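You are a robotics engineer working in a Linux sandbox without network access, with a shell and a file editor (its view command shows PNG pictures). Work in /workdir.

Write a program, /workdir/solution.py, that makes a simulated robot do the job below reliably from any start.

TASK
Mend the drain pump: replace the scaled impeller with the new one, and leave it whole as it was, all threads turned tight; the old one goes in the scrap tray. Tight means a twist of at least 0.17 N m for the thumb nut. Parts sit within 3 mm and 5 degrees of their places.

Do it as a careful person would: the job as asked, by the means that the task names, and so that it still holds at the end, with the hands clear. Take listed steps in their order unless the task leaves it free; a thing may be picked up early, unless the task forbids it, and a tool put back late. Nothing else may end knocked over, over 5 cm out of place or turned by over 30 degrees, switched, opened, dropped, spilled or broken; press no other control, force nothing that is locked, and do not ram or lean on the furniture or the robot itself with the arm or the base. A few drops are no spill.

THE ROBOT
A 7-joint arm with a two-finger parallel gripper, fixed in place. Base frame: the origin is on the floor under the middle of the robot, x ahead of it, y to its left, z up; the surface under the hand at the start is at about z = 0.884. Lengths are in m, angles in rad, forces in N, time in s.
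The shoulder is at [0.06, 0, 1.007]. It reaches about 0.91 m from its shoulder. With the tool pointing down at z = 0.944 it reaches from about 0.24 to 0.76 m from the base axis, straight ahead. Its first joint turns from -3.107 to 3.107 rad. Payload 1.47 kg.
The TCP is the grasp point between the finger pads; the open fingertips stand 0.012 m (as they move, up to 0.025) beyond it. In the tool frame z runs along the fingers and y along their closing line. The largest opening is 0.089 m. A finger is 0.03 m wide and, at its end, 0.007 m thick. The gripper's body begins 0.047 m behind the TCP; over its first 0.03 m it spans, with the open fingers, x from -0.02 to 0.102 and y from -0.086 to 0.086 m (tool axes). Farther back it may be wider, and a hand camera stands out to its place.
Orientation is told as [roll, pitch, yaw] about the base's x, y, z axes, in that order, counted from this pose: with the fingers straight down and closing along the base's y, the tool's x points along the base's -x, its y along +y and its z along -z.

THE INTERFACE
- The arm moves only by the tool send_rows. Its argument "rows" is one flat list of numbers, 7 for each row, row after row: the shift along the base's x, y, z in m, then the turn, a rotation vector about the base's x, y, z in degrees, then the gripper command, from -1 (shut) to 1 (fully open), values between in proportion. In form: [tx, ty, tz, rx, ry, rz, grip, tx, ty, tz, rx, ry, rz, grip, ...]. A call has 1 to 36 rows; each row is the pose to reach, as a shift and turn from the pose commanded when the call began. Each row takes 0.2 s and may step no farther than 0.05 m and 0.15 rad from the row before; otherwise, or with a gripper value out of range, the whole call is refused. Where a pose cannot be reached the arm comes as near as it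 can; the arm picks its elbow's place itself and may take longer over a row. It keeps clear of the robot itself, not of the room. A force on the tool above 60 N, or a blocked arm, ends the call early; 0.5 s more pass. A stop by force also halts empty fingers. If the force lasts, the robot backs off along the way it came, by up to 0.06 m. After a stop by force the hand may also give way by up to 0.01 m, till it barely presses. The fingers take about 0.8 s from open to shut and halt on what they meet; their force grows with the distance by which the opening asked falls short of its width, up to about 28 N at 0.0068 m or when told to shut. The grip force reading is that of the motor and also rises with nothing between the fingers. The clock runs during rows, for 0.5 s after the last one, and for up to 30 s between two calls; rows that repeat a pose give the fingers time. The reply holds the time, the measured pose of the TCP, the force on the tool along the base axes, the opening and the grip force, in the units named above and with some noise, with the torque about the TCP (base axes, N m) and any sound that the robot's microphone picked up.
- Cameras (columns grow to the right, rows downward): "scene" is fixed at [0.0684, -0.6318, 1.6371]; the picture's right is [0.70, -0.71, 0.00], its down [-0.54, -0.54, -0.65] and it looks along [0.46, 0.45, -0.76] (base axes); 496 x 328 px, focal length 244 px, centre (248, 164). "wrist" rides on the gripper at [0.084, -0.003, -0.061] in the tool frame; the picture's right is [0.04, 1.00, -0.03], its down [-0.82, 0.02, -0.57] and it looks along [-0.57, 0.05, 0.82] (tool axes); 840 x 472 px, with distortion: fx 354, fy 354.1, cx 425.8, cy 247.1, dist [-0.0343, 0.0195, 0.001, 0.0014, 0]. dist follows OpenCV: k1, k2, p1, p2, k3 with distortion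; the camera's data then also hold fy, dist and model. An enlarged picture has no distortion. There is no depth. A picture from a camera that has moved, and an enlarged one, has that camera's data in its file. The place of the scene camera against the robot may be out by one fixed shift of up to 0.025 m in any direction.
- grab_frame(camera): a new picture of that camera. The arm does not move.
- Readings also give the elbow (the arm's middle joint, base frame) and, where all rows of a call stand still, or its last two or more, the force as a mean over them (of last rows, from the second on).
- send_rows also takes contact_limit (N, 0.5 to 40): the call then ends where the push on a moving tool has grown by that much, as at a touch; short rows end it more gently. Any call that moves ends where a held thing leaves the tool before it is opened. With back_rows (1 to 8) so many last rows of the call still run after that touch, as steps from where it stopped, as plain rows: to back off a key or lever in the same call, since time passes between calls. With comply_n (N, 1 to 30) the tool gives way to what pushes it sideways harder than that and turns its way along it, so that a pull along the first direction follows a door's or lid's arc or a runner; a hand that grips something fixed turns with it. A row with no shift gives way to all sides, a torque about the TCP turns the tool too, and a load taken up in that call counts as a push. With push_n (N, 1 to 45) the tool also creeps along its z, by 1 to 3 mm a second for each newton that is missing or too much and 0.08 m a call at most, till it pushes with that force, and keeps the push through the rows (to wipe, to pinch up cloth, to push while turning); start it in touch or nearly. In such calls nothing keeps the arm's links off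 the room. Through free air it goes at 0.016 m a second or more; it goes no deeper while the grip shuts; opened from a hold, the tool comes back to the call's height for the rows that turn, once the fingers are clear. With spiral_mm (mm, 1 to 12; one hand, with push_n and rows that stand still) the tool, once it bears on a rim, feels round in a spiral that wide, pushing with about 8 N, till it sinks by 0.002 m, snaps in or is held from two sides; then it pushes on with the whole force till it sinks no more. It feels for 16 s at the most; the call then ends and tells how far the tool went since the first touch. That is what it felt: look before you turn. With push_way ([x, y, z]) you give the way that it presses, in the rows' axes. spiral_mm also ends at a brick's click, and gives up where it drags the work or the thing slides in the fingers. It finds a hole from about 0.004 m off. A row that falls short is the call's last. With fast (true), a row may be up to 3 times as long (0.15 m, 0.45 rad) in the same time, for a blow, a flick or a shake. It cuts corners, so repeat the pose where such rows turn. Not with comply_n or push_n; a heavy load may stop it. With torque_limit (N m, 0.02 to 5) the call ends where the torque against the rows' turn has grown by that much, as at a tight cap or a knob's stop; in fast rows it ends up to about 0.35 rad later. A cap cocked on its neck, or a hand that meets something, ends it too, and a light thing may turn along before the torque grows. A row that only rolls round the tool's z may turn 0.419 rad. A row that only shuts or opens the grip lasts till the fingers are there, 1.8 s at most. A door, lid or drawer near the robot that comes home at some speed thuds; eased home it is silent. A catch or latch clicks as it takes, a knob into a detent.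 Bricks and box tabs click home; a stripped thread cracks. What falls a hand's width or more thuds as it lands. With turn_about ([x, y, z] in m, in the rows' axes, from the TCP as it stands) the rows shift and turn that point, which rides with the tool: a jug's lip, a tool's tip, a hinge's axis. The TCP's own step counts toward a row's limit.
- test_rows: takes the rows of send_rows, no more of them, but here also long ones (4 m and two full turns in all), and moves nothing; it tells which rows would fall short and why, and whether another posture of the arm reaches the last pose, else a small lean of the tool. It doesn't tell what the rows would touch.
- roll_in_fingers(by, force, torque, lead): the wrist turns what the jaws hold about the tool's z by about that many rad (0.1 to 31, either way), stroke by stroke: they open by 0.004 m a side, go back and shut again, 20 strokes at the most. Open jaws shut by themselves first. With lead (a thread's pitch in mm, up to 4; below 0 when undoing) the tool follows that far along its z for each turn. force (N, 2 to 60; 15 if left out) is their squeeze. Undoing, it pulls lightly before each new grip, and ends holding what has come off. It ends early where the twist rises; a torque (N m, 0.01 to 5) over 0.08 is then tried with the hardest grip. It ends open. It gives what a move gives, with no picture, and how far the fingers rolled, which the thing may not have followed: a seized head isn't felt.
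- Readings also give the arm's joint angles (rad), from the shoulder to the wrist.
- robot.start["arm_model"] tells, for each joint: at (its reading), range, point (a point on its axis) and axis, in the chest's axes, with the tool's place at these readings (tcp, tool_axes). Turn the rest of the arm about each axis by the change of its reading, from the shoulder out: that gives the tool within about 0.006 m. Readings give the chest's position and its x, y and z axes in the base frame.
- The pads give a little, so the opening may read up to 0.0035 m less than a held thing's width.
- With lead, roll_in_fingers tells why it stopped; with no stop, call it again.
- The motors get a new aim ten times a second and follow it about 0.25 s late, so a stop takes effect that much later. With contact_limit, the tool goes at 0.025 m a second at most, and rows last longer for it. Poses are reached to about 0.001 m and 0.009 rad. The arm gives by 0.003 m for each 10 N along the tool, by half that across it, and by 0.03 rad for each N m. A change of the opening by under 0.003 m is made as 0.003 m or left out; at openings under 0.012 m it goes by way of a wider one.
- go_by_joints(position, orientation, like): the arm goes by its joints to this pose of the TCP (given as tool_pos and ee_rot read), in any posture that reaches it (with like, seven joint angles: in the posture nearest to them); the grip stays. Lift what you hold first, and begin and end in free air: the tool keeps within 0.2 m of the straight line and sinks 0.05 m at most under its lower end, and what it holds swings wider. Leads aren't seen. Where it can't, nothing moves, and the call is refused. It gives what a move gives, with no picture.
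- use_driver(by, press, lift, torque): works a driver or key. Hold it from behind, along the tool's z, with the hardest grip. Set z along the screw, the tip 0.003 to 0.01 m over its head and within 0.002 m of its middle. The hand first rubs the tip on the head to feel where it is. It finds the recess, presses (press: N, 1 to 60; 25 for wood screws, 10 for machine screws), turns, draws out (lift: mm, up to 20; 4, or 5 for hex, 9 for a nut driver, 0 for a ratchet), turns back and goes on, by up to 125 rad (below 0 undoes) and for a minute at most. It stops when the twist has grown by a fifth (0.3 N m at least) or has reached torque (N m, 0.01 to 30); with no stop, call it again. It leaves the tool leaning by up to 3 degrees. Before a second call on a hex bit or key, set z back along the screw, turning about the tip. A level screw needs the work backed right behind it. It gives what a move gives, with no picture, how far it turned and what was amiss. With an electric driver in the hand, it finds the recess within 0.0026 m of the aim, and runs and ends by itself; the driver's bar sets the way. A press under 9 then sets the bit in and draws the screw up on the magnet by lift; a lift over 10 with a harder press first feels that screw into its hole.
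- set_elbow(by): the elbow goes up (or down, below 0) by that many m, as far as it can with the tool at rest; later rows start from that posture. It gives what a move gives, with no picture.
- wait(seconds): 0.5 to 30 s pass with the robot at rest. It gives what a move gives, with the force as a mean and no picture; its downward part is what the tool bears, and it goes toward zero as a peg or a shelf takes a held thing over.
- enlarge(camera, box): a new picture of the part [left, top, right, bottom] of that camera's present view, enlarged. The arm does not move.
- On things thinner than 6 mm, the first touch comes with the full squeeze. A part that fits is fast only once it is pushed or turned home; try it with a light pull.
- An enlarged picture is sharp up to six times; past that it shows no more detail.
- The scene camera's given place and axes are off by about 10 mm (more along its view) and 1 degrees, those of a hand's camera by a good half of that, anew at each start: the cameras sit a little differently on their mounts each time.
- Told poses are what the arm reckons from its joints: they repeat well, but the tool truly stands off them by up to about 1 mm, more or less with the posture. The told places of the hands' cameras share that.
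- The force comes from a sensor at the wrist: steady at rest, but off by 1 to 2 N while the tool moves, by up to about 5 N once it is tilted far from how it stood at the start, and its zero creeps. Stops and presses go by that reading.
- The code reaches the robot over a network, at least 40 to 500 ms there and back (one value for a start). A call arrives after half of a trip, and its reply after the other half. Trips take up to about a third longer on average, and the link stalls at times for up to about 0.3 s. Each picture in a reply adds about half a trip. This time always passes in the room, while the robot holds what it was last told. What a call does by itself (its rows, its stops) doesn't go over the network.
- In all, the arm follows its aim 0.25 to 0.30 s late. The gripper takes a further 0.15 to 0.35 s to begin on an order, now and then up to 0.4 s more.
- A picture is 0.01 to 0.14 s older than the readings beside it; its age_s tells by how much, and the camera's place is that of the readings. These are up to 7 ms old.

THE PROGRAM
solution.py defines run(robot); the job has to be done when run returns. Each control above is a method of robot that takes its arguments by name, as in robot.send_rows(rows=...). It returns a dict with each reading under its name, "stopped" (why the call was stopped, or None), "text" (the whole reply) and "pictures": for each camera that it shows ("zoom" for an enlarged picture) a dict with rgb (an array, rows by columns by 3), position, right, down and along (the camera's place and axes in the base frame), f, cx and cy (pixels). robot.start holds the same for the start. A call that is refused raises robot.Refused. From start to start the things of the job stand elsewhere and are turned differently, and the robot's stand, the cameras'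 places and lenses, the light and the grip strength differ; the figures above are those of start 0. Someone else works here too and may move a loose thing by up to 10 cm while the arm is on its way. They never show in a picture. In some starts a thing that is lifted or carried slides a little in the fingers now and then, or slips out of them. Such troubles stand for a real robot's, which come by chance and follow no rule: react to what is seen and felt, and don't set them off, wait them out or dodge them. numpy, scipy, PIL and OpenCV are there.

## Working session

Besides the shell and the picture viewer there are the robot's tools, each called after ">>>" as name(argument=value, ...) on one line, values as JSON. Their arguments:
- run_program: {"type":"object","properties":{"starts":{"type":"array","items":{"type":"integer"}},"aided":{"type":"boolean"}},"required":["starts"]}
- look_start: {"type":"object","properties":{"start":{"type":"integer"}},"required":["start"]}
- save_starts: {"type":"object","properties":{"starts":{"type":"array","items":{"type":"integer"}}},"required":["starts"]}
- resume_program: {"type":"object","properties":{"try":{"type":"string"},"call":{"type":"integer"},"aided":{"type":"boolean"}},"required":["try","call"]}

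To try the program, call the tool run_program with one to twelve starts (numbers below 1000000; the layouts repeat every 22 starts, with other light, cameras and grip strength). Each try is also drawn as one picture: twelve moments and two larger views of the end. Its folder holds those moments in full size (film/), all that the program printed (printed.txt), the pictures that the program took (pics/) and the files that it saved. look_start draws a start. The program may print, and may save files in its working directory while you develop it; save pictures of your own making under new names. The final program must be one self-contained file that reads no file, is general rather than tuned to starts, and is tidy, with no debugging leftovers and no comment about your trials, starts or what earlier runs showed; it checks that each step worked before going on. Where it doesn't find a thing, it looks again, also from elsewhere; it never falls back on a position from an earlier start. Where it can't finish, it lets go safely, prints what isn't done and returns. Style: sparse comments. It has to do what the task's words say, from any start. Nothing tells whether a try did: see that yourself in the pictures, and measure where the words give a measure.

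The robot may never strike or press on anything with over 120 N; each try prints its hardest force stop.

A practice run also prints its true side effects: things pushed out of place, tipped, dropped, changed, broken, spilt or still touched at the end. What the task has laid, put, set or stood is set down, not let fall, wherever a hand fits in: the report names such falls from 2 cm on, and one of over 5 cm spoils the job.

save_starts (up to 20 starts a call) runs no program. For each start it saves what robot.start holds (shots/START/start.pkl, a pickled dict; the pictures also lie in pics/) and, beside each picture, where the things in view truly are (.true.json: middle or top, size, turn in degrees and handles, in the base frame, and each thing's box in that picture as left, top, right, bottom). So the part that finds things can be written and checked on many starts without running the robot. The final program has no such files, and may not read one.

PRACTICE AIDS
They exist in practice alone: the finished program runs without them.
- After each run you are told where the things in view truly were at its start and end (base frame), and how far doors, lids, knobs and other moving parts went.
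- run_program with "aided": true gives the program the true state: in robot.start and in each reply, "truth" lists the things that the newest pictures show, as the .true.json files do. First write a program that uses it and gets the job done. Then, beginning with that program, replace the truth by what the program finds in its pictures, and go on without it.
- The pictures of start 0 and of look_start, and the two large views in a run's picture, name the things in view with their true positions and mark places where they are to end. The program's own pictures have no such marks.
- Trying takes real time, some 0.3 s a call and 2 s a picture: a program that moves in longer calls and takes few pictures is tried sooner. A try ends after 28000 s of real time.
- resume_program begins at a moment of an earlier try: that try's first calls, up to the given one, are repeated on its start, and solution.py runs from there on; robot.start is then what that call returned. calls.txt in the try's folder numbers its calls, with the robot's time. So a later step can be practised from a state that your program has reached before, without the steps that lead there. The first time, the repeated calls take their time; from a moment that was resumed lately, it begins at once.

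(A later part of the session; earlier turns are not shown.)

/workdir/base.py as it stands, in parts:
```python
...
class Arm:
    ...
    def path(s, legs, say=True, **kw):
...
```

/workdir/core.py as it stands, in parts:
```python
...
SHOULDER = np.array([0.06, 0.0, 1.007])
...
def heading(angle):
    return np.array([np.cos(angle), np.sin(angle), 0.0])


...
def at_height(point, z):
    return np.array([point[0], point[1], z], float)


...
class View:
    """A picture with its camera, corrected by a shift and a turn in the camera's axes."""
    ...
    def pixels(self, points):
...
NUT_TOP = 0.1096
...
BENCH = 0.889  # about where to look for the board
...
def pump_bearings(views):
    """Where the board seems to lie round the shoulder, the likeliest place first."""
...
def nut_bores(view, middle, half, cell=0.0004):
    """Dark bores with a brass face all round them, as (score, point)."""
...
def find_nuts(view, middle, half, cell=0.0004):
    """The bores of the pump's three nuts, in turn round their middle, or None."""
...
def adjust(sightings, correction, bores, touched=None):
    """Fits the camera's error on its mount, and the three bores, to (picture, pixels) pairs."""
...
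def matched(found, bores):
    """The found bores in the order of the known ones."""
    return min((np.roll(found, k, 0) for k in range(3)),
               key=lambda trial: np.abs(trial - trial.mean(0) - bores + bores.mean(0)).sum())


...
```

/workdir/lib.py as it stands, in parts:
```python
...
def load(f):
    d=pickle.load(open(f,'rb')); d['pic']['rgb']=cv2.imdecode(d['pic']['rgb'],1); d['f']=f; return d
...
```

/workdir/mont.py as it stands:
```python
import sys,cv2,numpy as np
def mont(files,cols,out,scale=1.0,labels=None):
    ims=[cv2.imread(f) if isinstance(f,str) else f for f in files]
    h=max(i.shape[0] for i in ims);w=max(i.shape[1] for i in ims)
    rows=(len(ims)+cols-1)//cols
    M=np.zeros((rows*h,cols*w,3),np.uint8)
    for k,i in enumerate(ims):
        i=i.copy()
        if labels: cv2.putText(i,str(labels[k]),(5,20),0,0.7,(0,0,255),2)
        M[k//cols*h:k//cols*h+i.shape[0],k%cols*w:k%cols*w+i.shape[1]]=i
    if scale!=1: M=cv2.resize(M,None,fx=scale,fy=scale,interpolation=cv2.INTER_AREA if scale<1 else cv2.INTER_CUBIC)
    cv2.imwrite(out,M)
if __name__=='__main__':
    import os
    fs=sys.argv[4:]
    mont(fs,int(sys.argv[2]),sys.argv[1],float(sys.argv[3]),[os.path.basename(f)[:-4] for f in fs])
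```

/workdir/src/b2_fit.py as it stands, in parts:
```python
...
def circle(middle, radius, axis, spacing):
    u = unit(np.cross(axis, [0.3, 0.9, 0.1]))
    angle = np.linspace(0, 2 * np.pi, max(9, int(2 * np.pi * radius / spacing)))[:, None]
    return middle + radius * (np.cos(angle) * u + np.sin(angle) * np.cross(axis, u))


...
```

>>> run_program(starts=[153,154,155,156,157,158,159,160,161,162,163,164], aided=false)

```text
start 153: the program ran to its end; ended at 1572 s after 847 calls; force stops 0; side effects: none; picture: runs/026_start153/film.png
truly, at the start (base frame, m): new impeller middle [0.573, -0.27, 0.889], turned 132.0 degrees; pump housing middle [0.488, -0.414, 0.953], turned -121.0 degrees; clamp plate middle [0.51, -0.427, 0.966], turned -121.0 degrees; thumb nut middle [0.534, -0.442, 0.974], turned -121.0 degrees; thumb nut middle [0.504, -0.388, 0.975], turned -163.0 degrees; thumb nut middle [0.472, -0.441, 0.974], turned -121.0 degrees; pump scrap top [0.479, -0.614, 0.884], turned 52.0 degrees; pump motor middle [0.503, -0.424, 0.926], turned -121.0 degrees; pump parts board middle [0.527, -0.417, 0.876], turned -121.0 degrees; scrap tray middle [0.479, -0.614, 0.892], turned 52.0 degrees
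truly, at the end (base frame, m): pump housing middle [0.489, -0.413, 0.953], turned -119.0 degrees; clamp plate middle [0.511, -0.426, 0.966], turned -120.0 degrees; thumb nut middle [0.535, -0.44, 0.974], turned -10.0 degrees; thumb nut middle [0.504, -0.386, 0.974], turned -41.0 degrees; thumb nut middle [0.473, -0.44, 0.974], turned -4.0 degrees; scaled impeller middle [0.476, -0.612, 0.893], turned 133.0 degrees; pump scrap top [0.481, -0.615, 0.884], turned 52.0 degrees; pump motor middle [0.504, -0.422, 0.926], turned -120.0 degrees; pump parts board middle [0.528, -0.418, 0.876], turned -121.0 degrees
truly, parts that move: lantern switch turns from 0 (shut) to 60 (open) degrees: -0 at the start, -0 to -0 on the way, -0 at the end; lantern battery lid turns from 0 (shut) to 85 (open) degrees: -0 at the start, -0 to -0 on the way, -0 at the end; battery tester test button slides from 0 (shut) to 3 (open) mm: -0 at the start, -0 to -0 on the way, -0 at the end
Trying again: the clamp plate clings to the housing
Trying again: the new impeller is not where it was
The pump is mended.

start 154: the program ran to its end; ended at 1903 s after 985 calls; force stops 0; side effects: none; picture: runs/026_start154/film.png
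truly, at the start (base frame, m): new impeller middle [0.531, -0.337, 0.902], turned 22.0 degrees; pump housing middle [0.411, -0.401, 0.967], turned -128.0 degrees; clamp plate middle [0.432, -0.417, 0.981], turned -128.0 degrees; thumb nut middle [0.455, -0.435, 0.99], turned 60.0 degrees; thumb nut middle [0.431, -0.376, 0.989], turned -128.0 degrees; thumb nut middle [0.391, -0.427, 0.989], turned -128.0 degrees; pump scrap top [0.355, -0.587, 0.897], turned 45.0 degrees; pump motor middle [0.426, -0.413, 0.939], turned -128.0 degrees; pump parts board middle [0.445, -0.419, 0.888], turned -135.0 degrees; scrap tray middle [0.355, -0.587, 0.905], turned 45.0 degrees
truly, at the end (base frame, m): pump housing middle [0.413, -0.401, 0.967], turned -127.0 degrees; clamp plate middle [0.433, -0.417, 0.981], turned -128.0 degrees; thumb nut middle [0.456, -0.436, 0.989], turned 121.0 degrees; thumb nut middle [0.432, -0.376, 0.989], turned -80.0 degrees; thumb nut middle [0.392, -0.427, 0.989], turned -137.0 degrees; scaled impeller middle [0.359, -0.58, 0.906], turned 124.0 degrees; pump scrap top [0.356, -0.588, 0.897], turned 45.0 degrees; pump motor middle [0.427, -0.413, 0.939], turned -128.0 degrees; pump parts board middle [0.446, -0.42, 0.888], turned -135.0 degrees
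truly, parts that move: lantern battery lid turns from 0 (shut) to 85 (open) degrees: -0 at the start, -0 to -0 on the way, -0 at the end; lantern switch turns from 0 (shut) to 60 (open) degrees: -0 at the start, -0 to -0 on the way, -0 at the end; battery tester test button slides from 0 (shut) to 3 (open) mm: -0 at the start, -0 to -0 on the way, -0 at the end
The pump is mended.

start 155: the program ran to its end; ended at 1856 s after 1075 calls; force stops 0; side effects: none; picture: runs/026_start155/film.png
truly, at the start (base frame, m): new impeller middle [0.458, -0.529, 0.892], turned 20.0 degrees; pump housing middle [0.311, -0.55, 0.957], turned -160.0 degrees; clamp plate middle [0.32, -0.575, 0.97], turned -160.0 degrees; shaft cap middle [0.317, -0.568, 0.958], turned -160.0 degrees; thumb nut middle [0.33, -0.602, 0.979], turned -20.0 degrees; thumb nut middle [0.341, -0.539, 0.979], turned -160.0 degrees; thumb nut middle [0.281, -0.561, 0.979], turned -160.0 degrees; pump scrap top [0.171, -0.707, 0.887], turned 39.0 degrees
truly, at the end (base frame, m): pump housing middle [0.312, -0.549, 0.957], turned -161.0 degrees; clamp plate middle [0.321, -0.573, 0.97], turned -159.0 degrees; shaft cap middle [0.319, -0.566, 0.958], turned -158.0 degrees; thumb nut middle [0.332, -0.6, 0.978], turned 29.0 degrees; thumb nut middle [0.342, -0.538, 0.978], turned 158.0 degrees; thumb nut middle [0.282, -0.56, 0.978], turned -168.0 degrees; scaled impeller middle [0.175, -0.704, 0.896], turned 107.0 degrees; pump scrap top [0.174, -0.708, 0.887], turned 39.0 degrees; pump motor middle [0.319, -0.566, 0.929], turned -159.0 degrees; pump parts board middle [0.321, -0.591, 0.879], turned -149.0 degrees
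truly, parts that move: lantern battery lid turns from 0 (shut) to 85 (open) degrees: -0 at the start, -0 to -0 on the way, -0 at the end; battery tester test button slides from 0 (shut) to 3 (open) mm: -0 at the start, -0 to -0 on the way, -0 at the end
Trying again: the clamp plate clings to the housing
The pump is mended.

start 156: the program ran to its end; ended at 1595 s after 904 calls; force stops 0; side effects: none; picture: runs/026_start156/film.png
truly, at the start (base frame, m): new impeller middle [0.436, -0.494, 0.901], turned 153.0 degrees; pump housing middle [0.274, -0.492, 0.966], turned -154.0 degrees; clamp plate middle [0.286, -0.515, 0.979], turned -154.0 degrees; thumb nut middle [0.299, -0.542, 0.988], turned -38.0 degrees; thumb nut middle [0.303, -0.478, 0.988], turned -154.0 degrees; thumb nut middle [0.245, -0.506, 0.988], turned -154.0 degrees; pump scrap top [0.153, -0.685, 0.895], turned 120.0 degrees; pump motor middle [0.282, -0.509, 0.938], turned -154.0 degrees; rechargeable battery middle [0.571, -0.273, 0.893], turned -132.0 degrees; rechargeable battery middle [0.593, -0.249, 0.893], turned -132.0 degrees; pump parts board middle [0.275, -0.53, 0.887], turned -149.0 degrees; battery tray middle [0.604, -0.238, 0.89], turned -132.0 degrees; rechargeable battery middle [0.614, -0.226, 0.893], turned -132.0 degrees; rechargeable battery middle [0.636, -0.202, 0.893], turned -132.0 degrees; lantern battery lid middle [0.687, -0.432, 0.932], turned to -0.0 degrees (shut 0.0, open 85.0); lantern switch middle [0.672, -0.388, 0.896], turned to -0.0 degrees (shut 0.0, open 60.0)
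truly, at the end (base frame, m): pump housing middle [0.276, -0.493, 0.966], turned -155.0 degrees; clamp plate middle [0.288, -0.516, 0.979], turned -154.0 degrees; thumb nut middle [0.3, -0.543, 0.988], turned 61.0 degrees; thumb nut middle [0.305, -0.479, 0.988], turned 35.0 degrees; thumb nut middle [0.247, -0.506, 0.988], turned -6.0 degrees; scaled impeller middle [0.156, -0.679, 0.905], turned 106.0 degrees; pump scrap top [0.154, -0.686, 0.895], turned 120.0 degrees; pump motor middle [0.284, -0.509, 0.938], turned -154.0 degrees; pump parts board middle [0.276, -0.531, 0.887], turned -149.0 degrees
truly, parts that move: lantern battery lid turns from 0 (shut) to 85 (open) degrees: -0 at the start, -0 to -0 on the way, -0 at the end; lantern switch turns from 0 (shut) to 60 (open) degrees: -0 at the start, -0 to -0 on the way, -0 at the end; peg drawer slides from 0 (shut) to 400 (open) mm: 0 at the start, 0 to 0 on the way, 0 at the end; battery drawer slides from 0 (shut) to 400 (open) mm: 66.2 at the start, 66.2 to 66.2 on the way, 66.2 at the end
Trying again: the shaft cap is not where it was
The pump is mended.

start 157: the program ran to its end; ended at 1535 s after 887 calls; force stops 0; side effects: none; picture: runs/026_start157/film.png
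truly, at the start (base frame, m): new impeller middle [0.213, 0.554, 0.902], turned 36.0 degrees; pump housing middle [0.34, 0.544, 0.966], turned -53.0 degrees; clamp plate middle [0.36, 0.559, 0.979], turned -53.0 degrees; thumb nut middle [0.383, 0.576, 0.988], turned 92.0 degrees; thumb nut middle [0.321, 0.569, 0.987], turned -53.0 degrees; thumb nut middle [0.358, 0.518, 0.987], turned -53.0 degrees; pump scrap top [0.524, 0.488, 0.896], turned 136.0 degrees; rechargeable battery middle [-0.087, 0.828, 0.895], turned 7.0 degrees
truly, at the end (base frame, m): pump housing middle [0.34, 0.54, 0.966], turned -56.0 degrees; clamp plate middle [0.361, 0.555, 0.979], turned -55.0 degrees; thumb nut middle [0.384, 0.572, 0.987], turned -85.0 degrees; thumb nut middle [0.322, 0.566, 0.987], turned 37.0 degrees; thumb nut middle [0.358, 0.515, 0.987], turned 19.0 degrees; scaled impeller middle [0.515, 0.489, 0.906], turned -126.0 degrees; pump scrap top [0.524, 0.489, 0.896], turned 136.0 degrees; pump motor middle [0.355, 0.551, 0.939], turned -54.0 degrees; pump parts board middle [0.354, 0.577, 0.888], turned -44.0 degrees; scrap tray middle [0.524, 0.489, 0.905], turned 136.0 degrees
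truly, parts that move: lantern switch turns from 0 (shut) to 60 (open) degrees: -0 at the start, -0 to -0 on the way, -0 at the end; lantern battery lid turns from 0 (shut) to 85 (open) degrees: -0 at the start, -0 to -0 on the way, -0 at the end
Trying again: the clamp plate clings to the housing
Trying again: the hand was stopped on its way (stopped in row 5: the held thing left the tool; the commanded pose is now the measured one)
The pump is mended.

start 158: the program ran to its end; ended at 1611 s after 950 calls; force stops 0; side effects: none; picture: runs/026_start158/film.png
truly, at the start (base frame, m): new impeller middle [0.583, -0.258, 0.889], turned -177.0 degrees; pump housing middle [0.483, -0.355, 0.953], turned -135.0 degrees; clamp plate middle [0.501, -0.373, 0.966], turned -135.0 degrees; thumb nut middle [0.522, -0.393, 0.974], turned -135.0 degrees; thumb nut middle [0.505, -0.332, 0.975], turned -5.0 degrees; thumb nut middle [0.461, -0.377, 0.975], turned -80.0 degrees; pump scrap top [0.382, -0.539, 0.883], turned -43.0 degrees
truly, at the end (base frame, m): pump housing middle [0.485, -0.354, 0.953], turned -134.0 degrees; clamp plate middle [0.503, -0.371, 0.966], turned -134.0 degrees; thumb nut middle [0.523, -0.391, 0.974], turned -99.0 degrees; thumb nut middle [0.506, -0.331, 0.974], turned 34.0 degrees; thumb nut middle [0.462, -0.376, 0.974], turned 22.0 degrees; scaled impeller middle [0.385, -0.534, 0.893], turned 128.0 degrees; pump scrap top [0.385, -0.539, 0.883], turned -43.0 degrees; pump motor middle [0.497, -0.366, 0.926], turned -134.0 degrees; pump parts board middle [0.483, -0.371, 0.875], turned -132.0 degrees
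truly, parts that move: peg drawer slides from 0 (shut) to 400 (open) mm: 0 at the start, 0 to 0 on the way, 0 at the end; lantern battery lid turns from 0 (shut) to 85 (open) degrees: -0 at the start, -0 to -0 on the way, -0 at the end; lantern switch turns from 0 (shut) to 60 (open) degrees: -0 at the start, -0 to -0 on the way, -0 at the end; battery drawer slides from 0 (shut) to 400 (open) mm: 66.9 at the start, 66.9 to 66.9 on the way, 66.9 at the end
The pump is mended.

start 159: the program ran to its end; ended at 1413 s after 799 calls; force stops 0; side effects: none; picture: runs/026_start159/film.png
truly, at the start (base frame, m): new impeller middle [0.493, -0.498, 0.907], turned 94.0 degrees; pump housing middle [0.348, -0.519, 0.971], turned -144.0 degrees; clamp plate middle [0.363, -0.54, 0.984], turned -144.0 degrees; thumb nut middle [0.38, -0.563, 0.993], turned -144.0 degrees; thumb nut middle [0.374, -0.5, 0.993], turned -144.0 degrees; thumb nut middle [0.323, -0.537, 0.994], turned 76.0 degrees; pump scrap top [0.235, -0.688, 0.901], turned 37.0 degrees; rechargeable battery middle [0.649, -0.329, 0.9], turned -158.0 degrees; rechargeable battery middle [0.678, -0.317, 0.9], turned -158.0 degrees; battery tray middle [0.693, -0.311, 0.897], turned -158.0 degrees; rechargeable battery middle [0.708, -0.305, 0.9], turned -158.0 degrees; rechargeable battery middle [0.738, -0.293, 0.9], turned -158.0 degrees; lantern switch middle [0.755, -0.41, 0.902], turned to -0.0 degrees (shut 0.0, open 60.0); pump motor middle [0.359, -0.534, 0.944], turned -144.0 degrees; battery tester middle [0.876, -0.16, 0.941], turned 156.0 degrees; lantern battery lid middle [0.772, -0.453, 0.938], turned to -0.0 degrees (shut 0.0, open 85.0)
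truly, at the end (base frame, m): pump housing middle [0.347, -0.518, 0.971], turned -145.0 degrees; clamp plate middle [0.362, -0.539, 0.984], turned -145.0 degrees; thumb nut middle [0.379, -0.562, 0.993], turned 178.0 degrees; thumb nut middle [0.373, -0.499, 0.993], turned 135.0 degrees; thumb nut middle [0.322, -0.536, 0.993], turned 84.0 degrees; scaled impeller middle [0.238, -0.685, 0.911], turned 113.0 degrees; pump scrap top [0.236, -0.691, 0.901], turned 37.0 degrees; pump motor middle [0.358, -0.532, 0.944], turned -145.0 degrees; pump parts board middle [0.371, -0.536, 0.893], turned -149.0 degrees
truly, parts that move: lantern switch turns from 0 (shut) to 60 (open) degrees: -0 at the start, -0 to -0 on the way, -0 at the end; lantern battery lid turns from 0 (shut) to 85 (open) degrees: -0 at the start, -0 to -0 on the way, -0 at the end
Trying again: the pump housing is not where it was
The pump is mended.

start 160: the program ran to its end; ended at 79 s after 57 calls; force stops 0; side effects: none; picture: runs/026_start160/film.png
truly, at the start (base frame, m): new impeller middle [0.434, -0.381, 0.908], turned 173.0 degrees; pump housing middle [0.479, -0.452, 0.976], turned -154.0 degrees; clamp plate middle [0.49, -0.476, 0.99], turned -154.0 degrees; thumb nut middle [0.504, -0.504, 0.999], turned -154.0 degrees; thumb nut middle [0.508, -0.437, 0.999], turned 90.0 degrees; thumb nut middle [0.449, -0.466, 0.999], turned -36.0 degrees; pump scrap top [0.328, -0.614, 0.902], turned -56.0 degrees
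truly, at the end (base frame, m): new impeller middle [0.434, -0.381, 0.908], turned 173.0 degrees; pump housing middle [0.479, -0.452, 0.976], turned -154.0 degrees; clamp plate middle [0.49, -0.476, 0.99], turned -154.0 degrees; shaft cap middle [0.487, -0.469, 0.977], turned -154.0 degrees; thumb nut middle [0.504, -0.504, 0.999], turned -154.0 degrees; thumb nut middle [0.508, -0.437, 0.999], turned 90.0 degrees; thumb nut middle [0.449, -0.466, 0.999], turned -36.0 degrees; pump scrap top [0.328, -0.614, 0.902], turned -56.0 degrees
truly, parts that move: lantern battery lid turns from 0 (shut) to 85 (open) degrees: -0 at the start, -0 to -0 on the way, -0 at the end; lantern switch turns from 0 (shut) to 60 (open) degrees: -0 at the start, -0 to -0 on the way, -0 at the end
Giving up: the pump is not to be seen. Not done: find the pump and replace its impeller.

start 161: the program ran to its end; ended at 2337 s after 1260 calls; force stops 0; side effects: none; picture: runs/026_start161/film.png
truly, at the start (base frame, m): new impeller middle [0.635, -0.128, 0.89], turned 12.0 degrees; pump housing middle [0.567, -0.229, 0.955], turned -117.0 degrees; clamp plate middle [0.59, -0.24, 0.968], turned -117.0 degrees; thumb nut middle [0.616, -0.253, 0.976], turned -117.0 degrees; thumb nut middle [0.581, -0.2, 0.977], turned -33.0 degrees; thumb nut middle [0.552, -0.257, 0.976], turned -117.0 degrees; pump scrap top [0.616, -0.431, 0.885], turned -105.0 degrees; pump motor middle [0.583, -0.237, 0.927], turned -117.0 degrees; pump parts board middle [0.595, -0.218, 0.876], turned -103.0 degrees
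truly, at the end (base frame, m): pump housing middle [0.567, -0.228, 0.955], turned -116.0 degrees; clamp plate middle [0.591, -0.239, 0.968], turned -115.0 degrees; thumb nut middle [0.617, -0.252, 0.976], turned -148.0 degrees; thumb nut middle [0.581, -0.199, 0.976], turned 156.0 degrees; thumb nut middle [0.553, -0.256, 0.976], turned -159.0 degrees; scaled impeller middle [0.617, -0.427, 0.894], turned 150.0 degrees; pump scrap top [0.619, -0.431, 0.885], turned -105.0 degrees; pump motor middle [0.584, -0.236, 0.927], turned -116.0 degrees; pump parts board middle [0.598, -0.219, 0.876], turned -103.0 degrees
truly, parts that move: lantern switch turns from 0 (shut) to 60 (open) degrees: -0 at the start, -0 to -0 on the way, -0 at the end; lantern battery lid turns from 0 (shut) to 85 (open) degrees: -0 at the start, -0 to -0 on the way, -0 at the end
Trying again: the hand was stopped on its way (stopped in row 12: the held thing left the tool; the commanded pose is now the measured one)
Trying again: the clamp plate clings to the housing
Trying again: the pump housing has left the fingers
Trying again: the hand was stopped on its way (stopped in row 5: the held thing left the tool; the commanded pose is now the measured one)
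Trying again: the thumb nut cannot be taken squarely
Trying again: the hand was stopped on its way (stopped in row 6: the held thing left the tool; the commanded pose is now the measured one)
Trying again: the hand was stopped on its way (stopped in row 7: the held thing left the tool; the commanded pose is now the measured one)
Trying again: the hand was stopped on its way (stopped in row 9: the held thing left the tool; the commanded pose is now the measured one)
The pump is mended.

start 162: the program ran to its end; ended at 1570 s after 857 calls; force stops 0; side effects: none; picture: runs/026_start162/film.png
truly, at the start (base frame, m): new impeller middle [0.633, -0.088, 0.898], turned -40.0 degrees; pump housing middle [0.546, -0.21, 0.964], turned -128.0 degrees; clamp plate middle [0.567, -0.226, 0.977], turned -128.0 degrees; thumb nut middle [0.59, -0.244, 0.987], turned 57.0 degrees; thumb nut middle [0.566, -0.184, 0.986], turned -69.0 degrees; thumb nut middle [0.526, -0.235, 0.986], turned -128.0 degrees; pump scrap top [0.472, -0.416, 0.893], turned 51.0 degrees; pump motor middle [0.561, -0.221, 0.936], turned -128.0 degrees; pump parts board middle [0.549, -0.239, 0.885], turned -127.0 degrees; rechargeable battery middle [0.71, 0.053, 0.891], turned -125.0 degrees; rechargeable battery middle [0.728, 0.079, 0.891], turned -125.0 degrees; battery tray middle [0.738, 0.092, 0.888], turned -125.0 degrees; rechargeable battery middle [0.747, 0.105, 0.891], turned -125.0 degrees; scrap tray middle [0.472, -0.416, 0.901], turned 51.0 degrees
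truly, at the end (base frame, m): pump housing middle [0.546, -0.21, 0.964], turned -128.0 degrees; clamp plate middle [0.567, -0.226, 0.977], turned -128.0 degrees; shaft cap middle [0.561, -0.221, 0.965], turned 16.0 degrees; thumb nut middle [0.59, -0.244, 0.986], turned 37.0 degrees; thumb nut middle [0.566, -0.185, 0.986], turned 19.0 degrees; thumb nut middle [0.526, -0.235, 0.986], turned -74.0 degrees; scaled impeller middle [0.472, -0.411, 0.902], turned 142.0 degrees; pump scrap top [0.473, -0.417, 0.893], turned 51.0 degrees; pump motor middle [0.561, -0.221, 0.936], turned -128.0 degrees; pump parts board middle [0.55, -0.239, 0.885], turned -127.0 degrees; scrap tray middle [0.473, -0.417, 0.901], turned 51.0 degrees
truly, parts that move: lantern switch turns from 0 (shut) to 60 (open) degrees: -0 at the start, -0 to -0 on the way, -0 at the end; lantern battery lid turns from 0 (shut) to 85 (open) degrees: -0 at the start, -0 to -0 on the way, -0 at the end
Trying again: the clamp plate clings to the housing
The pump is mended.

start 163: the program ran to its end; ended at 1703 s after 995 calls; force stops 0; side effects: none; picture: runs/026_start163/film.png
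truly, at the start (base frame, m): new impeller middle [0.669, 0.064, 0.907], turned -98.0 degrees; pump housing middle [0.648, -0.056, 0.975], turned -102.0 degrees; clamp plate middle [0.674, -0.062, 0.989], turned -102.0 degrees; thumb nut middle [0.704, -0.068, 0.998], turned -94.0 degrees; thumb nut middle [0.654, -0.023, 0.999], turned 64.0 degrees; thumb nut middle [0.641, -0.089, 0.998], turned -102.0 degrees; pump scrap top [0.708, -0.273, 0.901], turned -1.0 degrees
truly, at the end (base frame, m): pump housing middle [0.646, -0.054, 0.975], turned -101.0 degrees; clamp plate middle [0.672, -0.059, 0.989], turned -101.0 degrees; thumb nut middle [0.702, -0.065, 0.998], turned -60.0 degrees; thumb nut middle [0.652, -0.021, 0.998], turned 175.0 degrees; thumb nut middle [0.639, -0.087, 0.998], turned -116.0 degrees; scaled impeller middle [0.707, -0.267, 0.911], turned 169.0 degrees; pump scrap top [0.71, -0.273, 0.901], turned -1.0 degrees; pump motor middle [0.664, -0.058, 0.946], turned -101.0 degrees; pump parts board middle [0.658, -0.075, 0.892], turned -91.0 degrees
truly, parts that move: peg drawer slides from 0 (shut) to 400 (open) mm: 60.9 at the start, 60.9 to 60.9 on the way, 60.9 at the end; lantern switch turns from 0 (shut) to 60 (open) degrees: -0 at the start, -0 to -0 on the way, -0 at the end; lantern battery lid turns from 0 (shut) to 85 (open) degrees: -0 at the start, -0 to -0 on the way, -0 at the end; battery drawer slides from 0 (shut) to 400 (open) mm: 28.2 at the start, 28.2 to 28.2 on the way, 28.2 at the end
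Trying again: the clamp plate clings to the housing
The pump is mended.

start 164: the program ran to its end; ended at 1784 s after 1072 calls; force stops 0; side effects: none; picture: runs/026_start164/film.png
truly, at the start (base frame, m): new impeller middle [0.719, 0.155, 0.901], turned -43.0 degrees; pump housing middle [0.597, 0.051, 0.967], turned -81.0 degrees; clamp plate middle [0.622, 0.055, 0.98], turned -81.0 degrees; thumb nut middle [0.652, 0.06, 0.989], turned -103.0 degrees; thumb nut middle [0.591, 0.083, 0.99], turned 29.0 degrees; thumb nut middle [0.601, 0.019, 0.99], turned 24.0 degrees; pump scrap top [0.706, -0.108, 0.895], turned -81.0 degrees; rechargeable battery middle [0.535, 0.484, 0.894], turned -116.0 degrees; rechargeable battery middle [0.549, 0.513, 0.894], turned -116.0 degrees; pump motor middle [0.615, 0.054, 0.939], turned -81.0 degrees; battery tray middle [0.556, 0.527, 0.891], turned -116.0 degrees; rechargeable battery middle [0.563, 0.542, 0.894], turned -116.0 degrees
truly, at the end (base frame, m): pump housing middle [0.597, 0.053, 0.967], turned -80.0 degrees; clamp plate middle [0.622, 0.058, 0.98], turned -81.0 degrees; thumb nut middle [0.651, 0.062, 0.989], turned 144.0 degrees; thumb nut middle [0.591, 0.085, 0.989], turned -19.0 degrees; thumb nut middle [0.601, 0.021, 0.989], turned -20.0 degrees; scaled impeller middle [0.704, -0.103, 0.905], turned -178.0 degrees; pump scrap top [0.708, -0.107, 0.895], turned -81.0 degrees; pump motor middle [0.614, 0.056, 0.939], turned -81.0 degrees; pump parts board middle [0.635, 0.07, 0.887], turned -84.0 degrees
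truly, parts that move: lantern switch turns from 0 (shut) to 60 (open) degrees: -0 at the start, -0 to -0 on the way, -0 at the end; lantern battery lid turns from 0 (shut) to 85 (open) degrees: -0 at the start, -0 to -0 on the way, -0 at the end
The pump is mended.
```

```bash
cd /workdir && cat runs/026_start160/calls.txt | awk '{printf "%s:%s ", $1,$4}'; echo; ls runs/026_start160/pics | tr '\n' ' '; cat lib.py | head -40
```

```text
1:go_by_joints 2:grab_frame 3:send_rows 4:enlarge 5:send_rows 6:enlarge 7:send_rows 8:enlarge 9:send_rows 10:enlarge 11:send_rows 12:enlarge 13:send_rows 14:go_by_joints 15:grab_frame 16:send_rows 17:enlarge 18:send_rows 19:enlarge 20:send_rows 21:enlarge 22:send_rows 23:enlarge 24:send_rows 25:enlarge 26:send_rows 27:go_by_joints 28:grab_frame 29:send_rows 30:enlarge 31:send_rows 32:enlarge 33:send_rows 34:enlarge 35:send_rows 36:enlarge 37:send_rows 38:enlarge 39:send_rows 40:go_by_joints 41:grab_frame 42:send_rows 43:go_by_joints 44:grab_frame 45:send_rows 46:go_by_joints 47:grab_frame 48:send_rows 49:go_by_joints 50:grab_frame 51:send_rows 52:go_by_joints 53:grab_frame 54:send_rows 55:go_by_joints 56:grab_frame 57:send_rows 
000_scene.json 000_scene.png 000_wrist.json 000_wrist.png 003_wrist.json 003_wrist.png 005_zoom.json 005_zoom.png 007_zoom.json 007_zoom.png 010_zoom.json 010_zoom.png 012_zoom.json 012_zoom.png 014_zoom.json 014_zoom.png 019_wrist.json 019_wrist.png 021_zoom.json 021_zoom.png 023_zoom.json 023_zoom.png 026_zoom.json 026_zoom.png 028_zoom.json 028_zoom.png 030_zoom.json 030_zoom.png 035_wrist.json 035_wrist.png 037_zoom.json 037_zoom.png 039_zoom.json 039_zoom.png 042_zoom.json 042_zoom.png 044_zoom.json 044_zoom.png 046_zoom.json 046_zoom.png 051_wrist.json 051_wrist.png 054_wrist.json 054_wrist.png 058_wrist.json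 058_wrist.png 061_wrist.json 061_wrist.png 065_wrist.json 065_wrist.png 069_wrist.json 069_wrist.png import pickle,glob,cv2,numpy as np
from mont import mont
np.set_printoptions(precision=4,suppress=True,linewidth=200)
def load(f):
    d=pickle.load(open(f,'rb')); d['pic']['rgb']=cv2.imdecode(d['pic']['rgb'],1); d['f']=f; return d
def loadall(run,pred=lambda d:True):
    out=[]
    for f in sorted(glob.glob(f'runs/{run}/v*.pkl')):
        d=pickle.load(open(f,'rb'))
        if pred(d): d['pic']['rgb']=cv2.imdecode(d['pic']['rgb'],1); d['f']=f; out.append(d)
    return out
def img(d): return cv2.rotate(d['pic']['rgb'][...,::-1].copy(),cv2.ROTATE_180)
def show(ds,cols,scale,out='view/a.png'): mont([img(d) for d in ds],cols,out,scale,[d['f'][5:-4].replace('start','')+' '+d['tag'] for d in ds])
```

View /workdir/runs/026_start160/film.png

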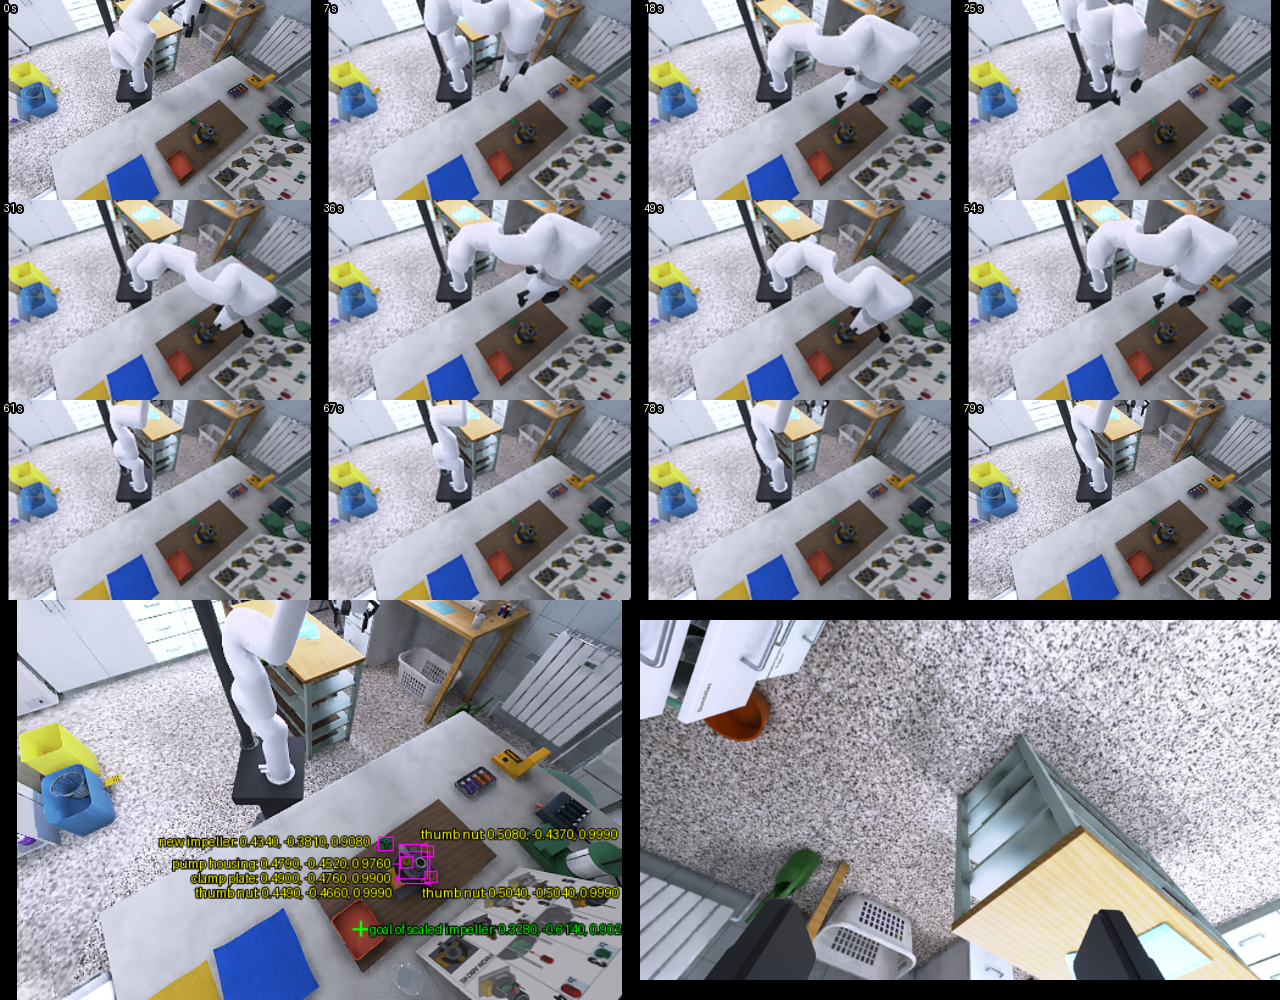

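```bash
cd /workdir && cat > t_fp.py <<'E'
from vt import *
import json,os
def raw(run):
    out=[]
    for f in sorted(glob.glob(f'runs/{run}/pics/*.json'),key=lambda f:int(os.path.basename(f).split('_')[0])):
        p=json.load(open(f)); p['file']=f[:-5]+'.png'; out.append(p)
    return out
def full(p): return dict(p,rgb=cv2.imread(p['file'])[...,::-1].copy())
if __name__=='__main__':
    P=raw(sys.argv[1]); print(P[2].keys()); ims=[]
    for k in (2,8,14):
        v=View(full(P[k])); white=v.white
        az=pump_bearings([View(full(p)) for p in P[:2]]); 
        bores=find_nuts(v,at_height(SHOULDER+0.6*heading(az[0]),BENCH+NUT_TOP),0.22,0.0008); print(np.round(az,2),white,bores.ravel())
        corr=np.zeros(6); S=[]
        for p in P[k+1:k+6]:
            v=View(full(p),corr,white); m=bores.mean(0); nb=nut_bores(v,m,0.08); f=find_nuts(v,m,0.08)
            im=v.rgb[...,::-1].copy()
            for s,q in nb: cv2.circle(im,tuple(v.pixels(q).astype(int)),8,(255,0,255),2)
            if k==2: ims.append(cv2.resize(im,(448,252)))
            if f is not None: S.append((v.picture,v.pixels(matched(f,bores))))
            sc=None
            if len(S)>1: corr,bores,sc=adjust(S,corr,bores)
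            print('  ',np.round([s for s,_ in nb],2),f is not None,sc)
    ims.append(cv2.resize(cv2.imread(P[2]['file']),(448,252)))
    cv2.imwrite('view/a.png',np.vstack([np.hstack(ims[:3]),np.hstack(ims[3:])]))
E
python t_fp.py 026_start160
```

```text
dict_keys(['position', 'right', 'down', 'along', 'f', 'cx', 'cy', 'fy', 'dist', 'model', 'age_s', 'file'])
[-0.81  1.26  0.55] [211. 216. 229.] [ 0.5303 -0.5257  0.9986  0.5364 -0.4524  0.9986  0.4692 -0.4849  0.9986]
   [0.9  0.9  0.86 0.21] True None
   [0.94 0.94 0.36 0.27] False None
   [0.95 0.93] False None
   [0.97 0.95 0.24] False None
   [0.92 0.89 0.82] False None
[-0.81  1.26  0.55] [205. 210. 223.] [ 0.5433 -0.5202  0.9986  0.5496 -0.4462  0.9986  0.4815 -0.479   0.9986]
   [0.92 0.86 0.58] True None
   [0.94 0.91 0.87 0.35] False None
   [0.95 0.9  0.21] False None
   [0.94 0.94 0.24] False None
   [0.88 0.77] False None
[-0.81  1.26  0.55] [192. 197. 208.] [ 0.5216 -0.5336  0.9986  0.5271 -0.461   0.9986  0.4606 -0.4932  0.9986]
   [0.93 0.88 0.88] True None
   [0.94 0.92 0.36] False None
   [0.87 0.82 0.77] False None
   [0.94 0.94 0.21] False None
   [0.92 0.87 0.85] False None
```

View /workdir/view/a.png

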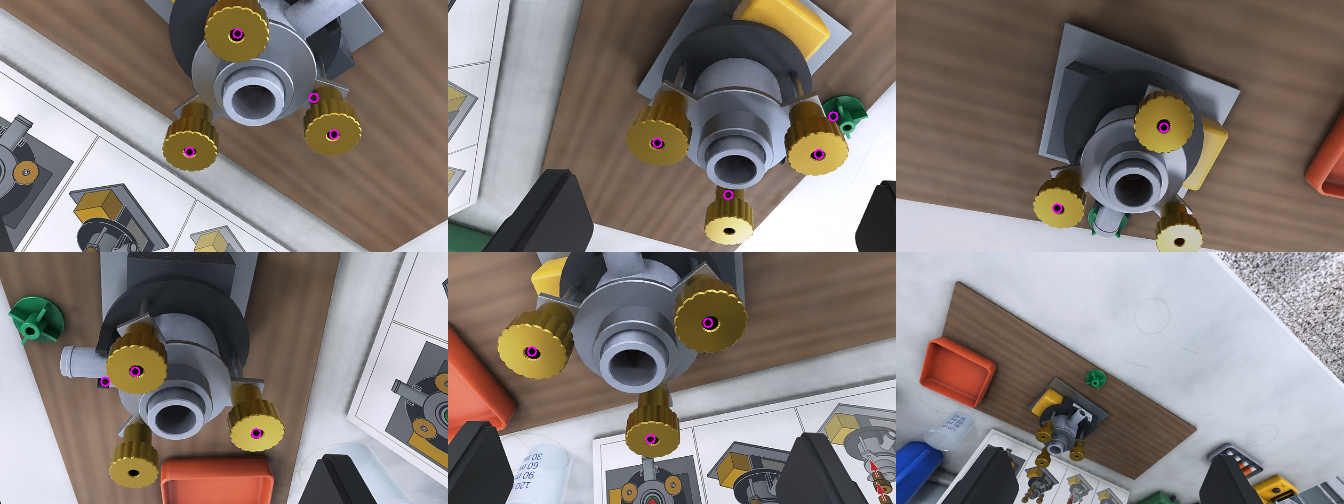

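```bash
cd /workdir && grep -h "^=BENCH" runs/*/log.txt | tr -d '[]' | awk '{print $2,$3,$4,$5,$6,$7,$8,$9}' | sort -u > /tmp/b.txt; python - <<'E'
import numpy as np
np.set_printoptions(precision=4,suppress=True,linewidth=200)
a=np.loadtxt('/tmp/b.txt'); print(len(a)); print(a.mean(0)); print(a.std(0)); print(a.min(0)); print(a.max(0))
E
cat t_cal.py | head -30
```

```text
67
[ 1.0033  0.8883  0.0004  0.0008  0.0015  0.0007 -0.0006  0.0019]
[0.0203 0.006  0.0036 0.0033 0.0062 0.0064 0.0068 0.0059]
[ 0.9726  0.88   -0.007  -0.0085 -0.0113 -0.0146 -0.0171 -0.0174]
[1.0487 0.9004 0.0083 0.0084 0.0145 0.0186 0.0165 0.0138]
exec(open('src/a_cam.py').read());exec(open('src/b1_find.py').read())
from lib import *
from tab import things
import time
S=np.array([0.06,0,1.007])
for f in sorted(glob.glob('shots/*')):
    d=pickle.load(open(f+'/start.pkl','rb'));c=[t for t in things(f[6:]) if t['name']=='clamp plate'][0]['centre']
    print(f[6:],[round(np.degrees(wrap(b-bearing(c-S)))) for b in pump_bearings([View(p) for p in d['pictures'].values()],S)],end='; ')
print();ims=[];C={}
for s in (0,9,21,6,14,20):
    ds=loadall(f'007_start{s}',lambda d:d['pic']['n']<18)
    N=np.array([at_height(t['centre'],t['foot_top_z'][1]) for t in ds[0]['truth'] if t['name']=='thumb nut']);N=np.array(sorted(N,key=lambda p:bearing(p-N.mean(0))))
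    t=time.time();v=View(ds[0]['pic']);B=find_nuts(v,at_height(N.mean(0),1.0),0.2,0.0008);print(s,[round(a,2) for a,_ in nut_bores(v,at_height(N.mean(0),1.0),0.2,0.0008)],round(time.time()-t,2))
    sg=[];corr=np.zeros(6)
    for d in ds[1:]:
        if 'dist' in d['pic']: continue
        v=View(d['pic'],corr);F=find_nuts(v,B.mean(0),0.08)
        if F is None: print('miss',d['f']);continue
        sg.append((d['pic'],v.pixels(matched(F,B))))
        if len(sg)>1: corr,B,e=adjust(sg,corr,B)
    N=matched(N,B);corr,B,e=adjust(sg,corr,B,(0,N[0,2]));print(corr,(B-N).ravel()*1e3,e);C[s]=corr,B
    for d in ds[:4:2]:
        v=View(d['pic'],corr);p=Plan(v,at_height(B.mean(0),B[0,2]-0.11),0.35,0.002);rgb=p.rgb*balanced(v)*p.seen[...,None]
        ims+=[np.clip(rgb,0,255).astype(np.uint8)[...,::-1],(np.stack([wood(rgb),green(rgb),red(rgb)],-1)*255).astype(np.uint8)]
pickle.dump(C,open('cal7.pkl','wb'))
mont(ims,8,'view/a.png',0.65)
```

```bash
cd /workdir && cat runs/026_start160/pics/003_wrist.json; echo; cat runs/026_start160/pics/005_zoom.json; echo; cat runs/026_start160/pics/014_zoom.json; echo; sed -n 1,45p fuzz.py | cut -c1-220
```

```text
{"position": [0.2646, -0.2603, 1.2524], "right": [0.3473, 0.9377, -0.0006], "down": [0.8028, -0.2971, 0.5169], "along": [0.4846, -0.18, -0.856], "f": 372.5, "cx": 422.2, "cy": 243.0, "fy": 372.3, "dist": [0.0031, 0.008, 0.0008, -0.0009, 0], "model": "radial", "age_s": 0.105}
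{"position": [0.3631, -0.4352, 1.1817], "right": [0.2249, 0.9743, 0.0042], "down": [0.8327, -0.1945, 0.5184], "along": [0.5059, -0.1131, -0.8551], "f": 854.6, "cx": 487.7, "cy": 98.7, "age_s": 0.083}
{"position": [0.4795, -0.3891, 1.1125], "right": [0.9662, 0.2577, 0.0046], "down": [0.2183, -0.8277, 0.5169], "along": [0.137, -0.4984, -0.8561], "f": 543.3, "cx": 401.0, "cy": 141.5, "age_s": 0.101}
"""Dry run of the control flow on a fake robot with random mishaps; finds Python errors and refused rows."""
import sys, io, contextlib, traceback, collections, core
from vt import *
from scipy.spatial.transform import Rotation as Ro
D=[d for d in loadall('014_start39',lambda d:d['tag']=='survey')][-1]
def who():
    f=sys._getframe(1); out=[]
    while f: out.append(f.f_code.co_name); f=f.f_back
    return out
class Fake:
    class Refused(Exception): pass
    def __init__(s,rng,p):
        s.rng,s.p=rng,p; r=D['reading']; s.pos=np.array(r['tool_pos']); s.R=Ro.from_euler('xyz',r['ee_rot']); s.roll=r['joint angles'][6]; s.open=.089; s.n=0; s.rep=None; s.tz=0;s.fz=0
        s.start=dict(s.read(),pictures=dict(wrist=D['pic']))
    def bad(s,k=1): return s.rng.random()<s.p*k
    def read(s,stop=None): return {'tool_pos':s.pos.copy(),'ee_rot':s.R.as_euler('xyz'),'wrist_force':[0,0,s.fz],'ft_torque':[0,0,s.tz],'opening':s.open,'joint angles':[bearing(s.pos-SHOULDER)+2*s.bad(),0,0,0,0,0,s.roll]
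    def send_rows(s,rows,**o):
        s.n+=1; rows=np.array(rows).reshape(-1,7); assert 1<=len(rows)<=36 and np.isfinite(rows).all(); w=who()
        k=3 if o.get('fast') else 1; p0,R0=s.pos,s.R; stop='stop' if s.bad(.1) else None
        for r in rows[:s.rng.integers(len(rows))+1 if stop else None]:
            p=p0+r[:3]; R=Ro.from_rotvec(r[3:6],degrees=True)*R0; dr=(R*s.R.inv()).as_rotvec()
            assert np.linalg.norm(p-s.pos)<=.05*k and np.linalg.norm(dr)<=.15*k,('row too long',np.linalg.norm(p-s.pos),np.linalg.norm(dr))
            s.roll+=-dr[2]+wrap(bearing(p-SHOULDER)-bearing(s.pos-SHOULDER)); s.pos,s.R=p,R
        if abs(s.roll)>3.05: ROLLS[' '.join(x for x in w[3:7] if x[0]!='<')]+=1
        s.open=(r[6]+1)/2*.089; g=s.rep.gripped if s.rep else 0
        if 'slide_pump' in w: g=.017
        if s.open<g and not s.bad(.3): s.open=g
        s.fz=0; s.tz=0
        if 'draw_off' in w and 'press' not in w and (s.bad(3) != (w[w.index('draw_off')+1]=='screw_on')): s.fz=-5
        if 'wrench' in w and 'tighten' in w and abs(dr[2])>.01 and 'travel' not in w: s.tz=s.rng.random()*.5
        return s.read(stop)
    def go_by_joints(s,position,orientation,like): s.pos=np.array(position); s.R=Ro.from_euler('xyz',orientation); s.roll=like[6]; return s.read()
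    def grab_frame(s,camera): return dict(pictures=dict(wrist=D['pic']))
    def enlarge(s,camera,box):
        assert 0<=box[0]<box[2]<=840 and 0<=box[1]<box[3]<=472,box
        a=s.rep.arm if s.rep else None
        if a is None: return dict(pictures=dict(zoom=D['pic']))
        r,d,l=(a.axes@a.camera_axes).T
        return dict(pictures=dict(zoom=dict(D['pic'],position=a.tip+a.axes@a.camera_place,right=r,down=d,along=l)))
ROLLS=collections.Counter()
class FS(Sight):
    def __init__(s,view,middle,covers=()): s.view=view; s.hidden=np.zeros((472,840),np.uint8); s.pixel=.0003
    def search(s,shape,feet,axes,width=0): return Fit(R.rng.random()*(1 if R.tumble else 0)+1-tilt_of(axes[:,2]),feet.mean(0),axes)
    def sift(s,tint,known): return s
    def tinted_share(s,points): return 1.0
```

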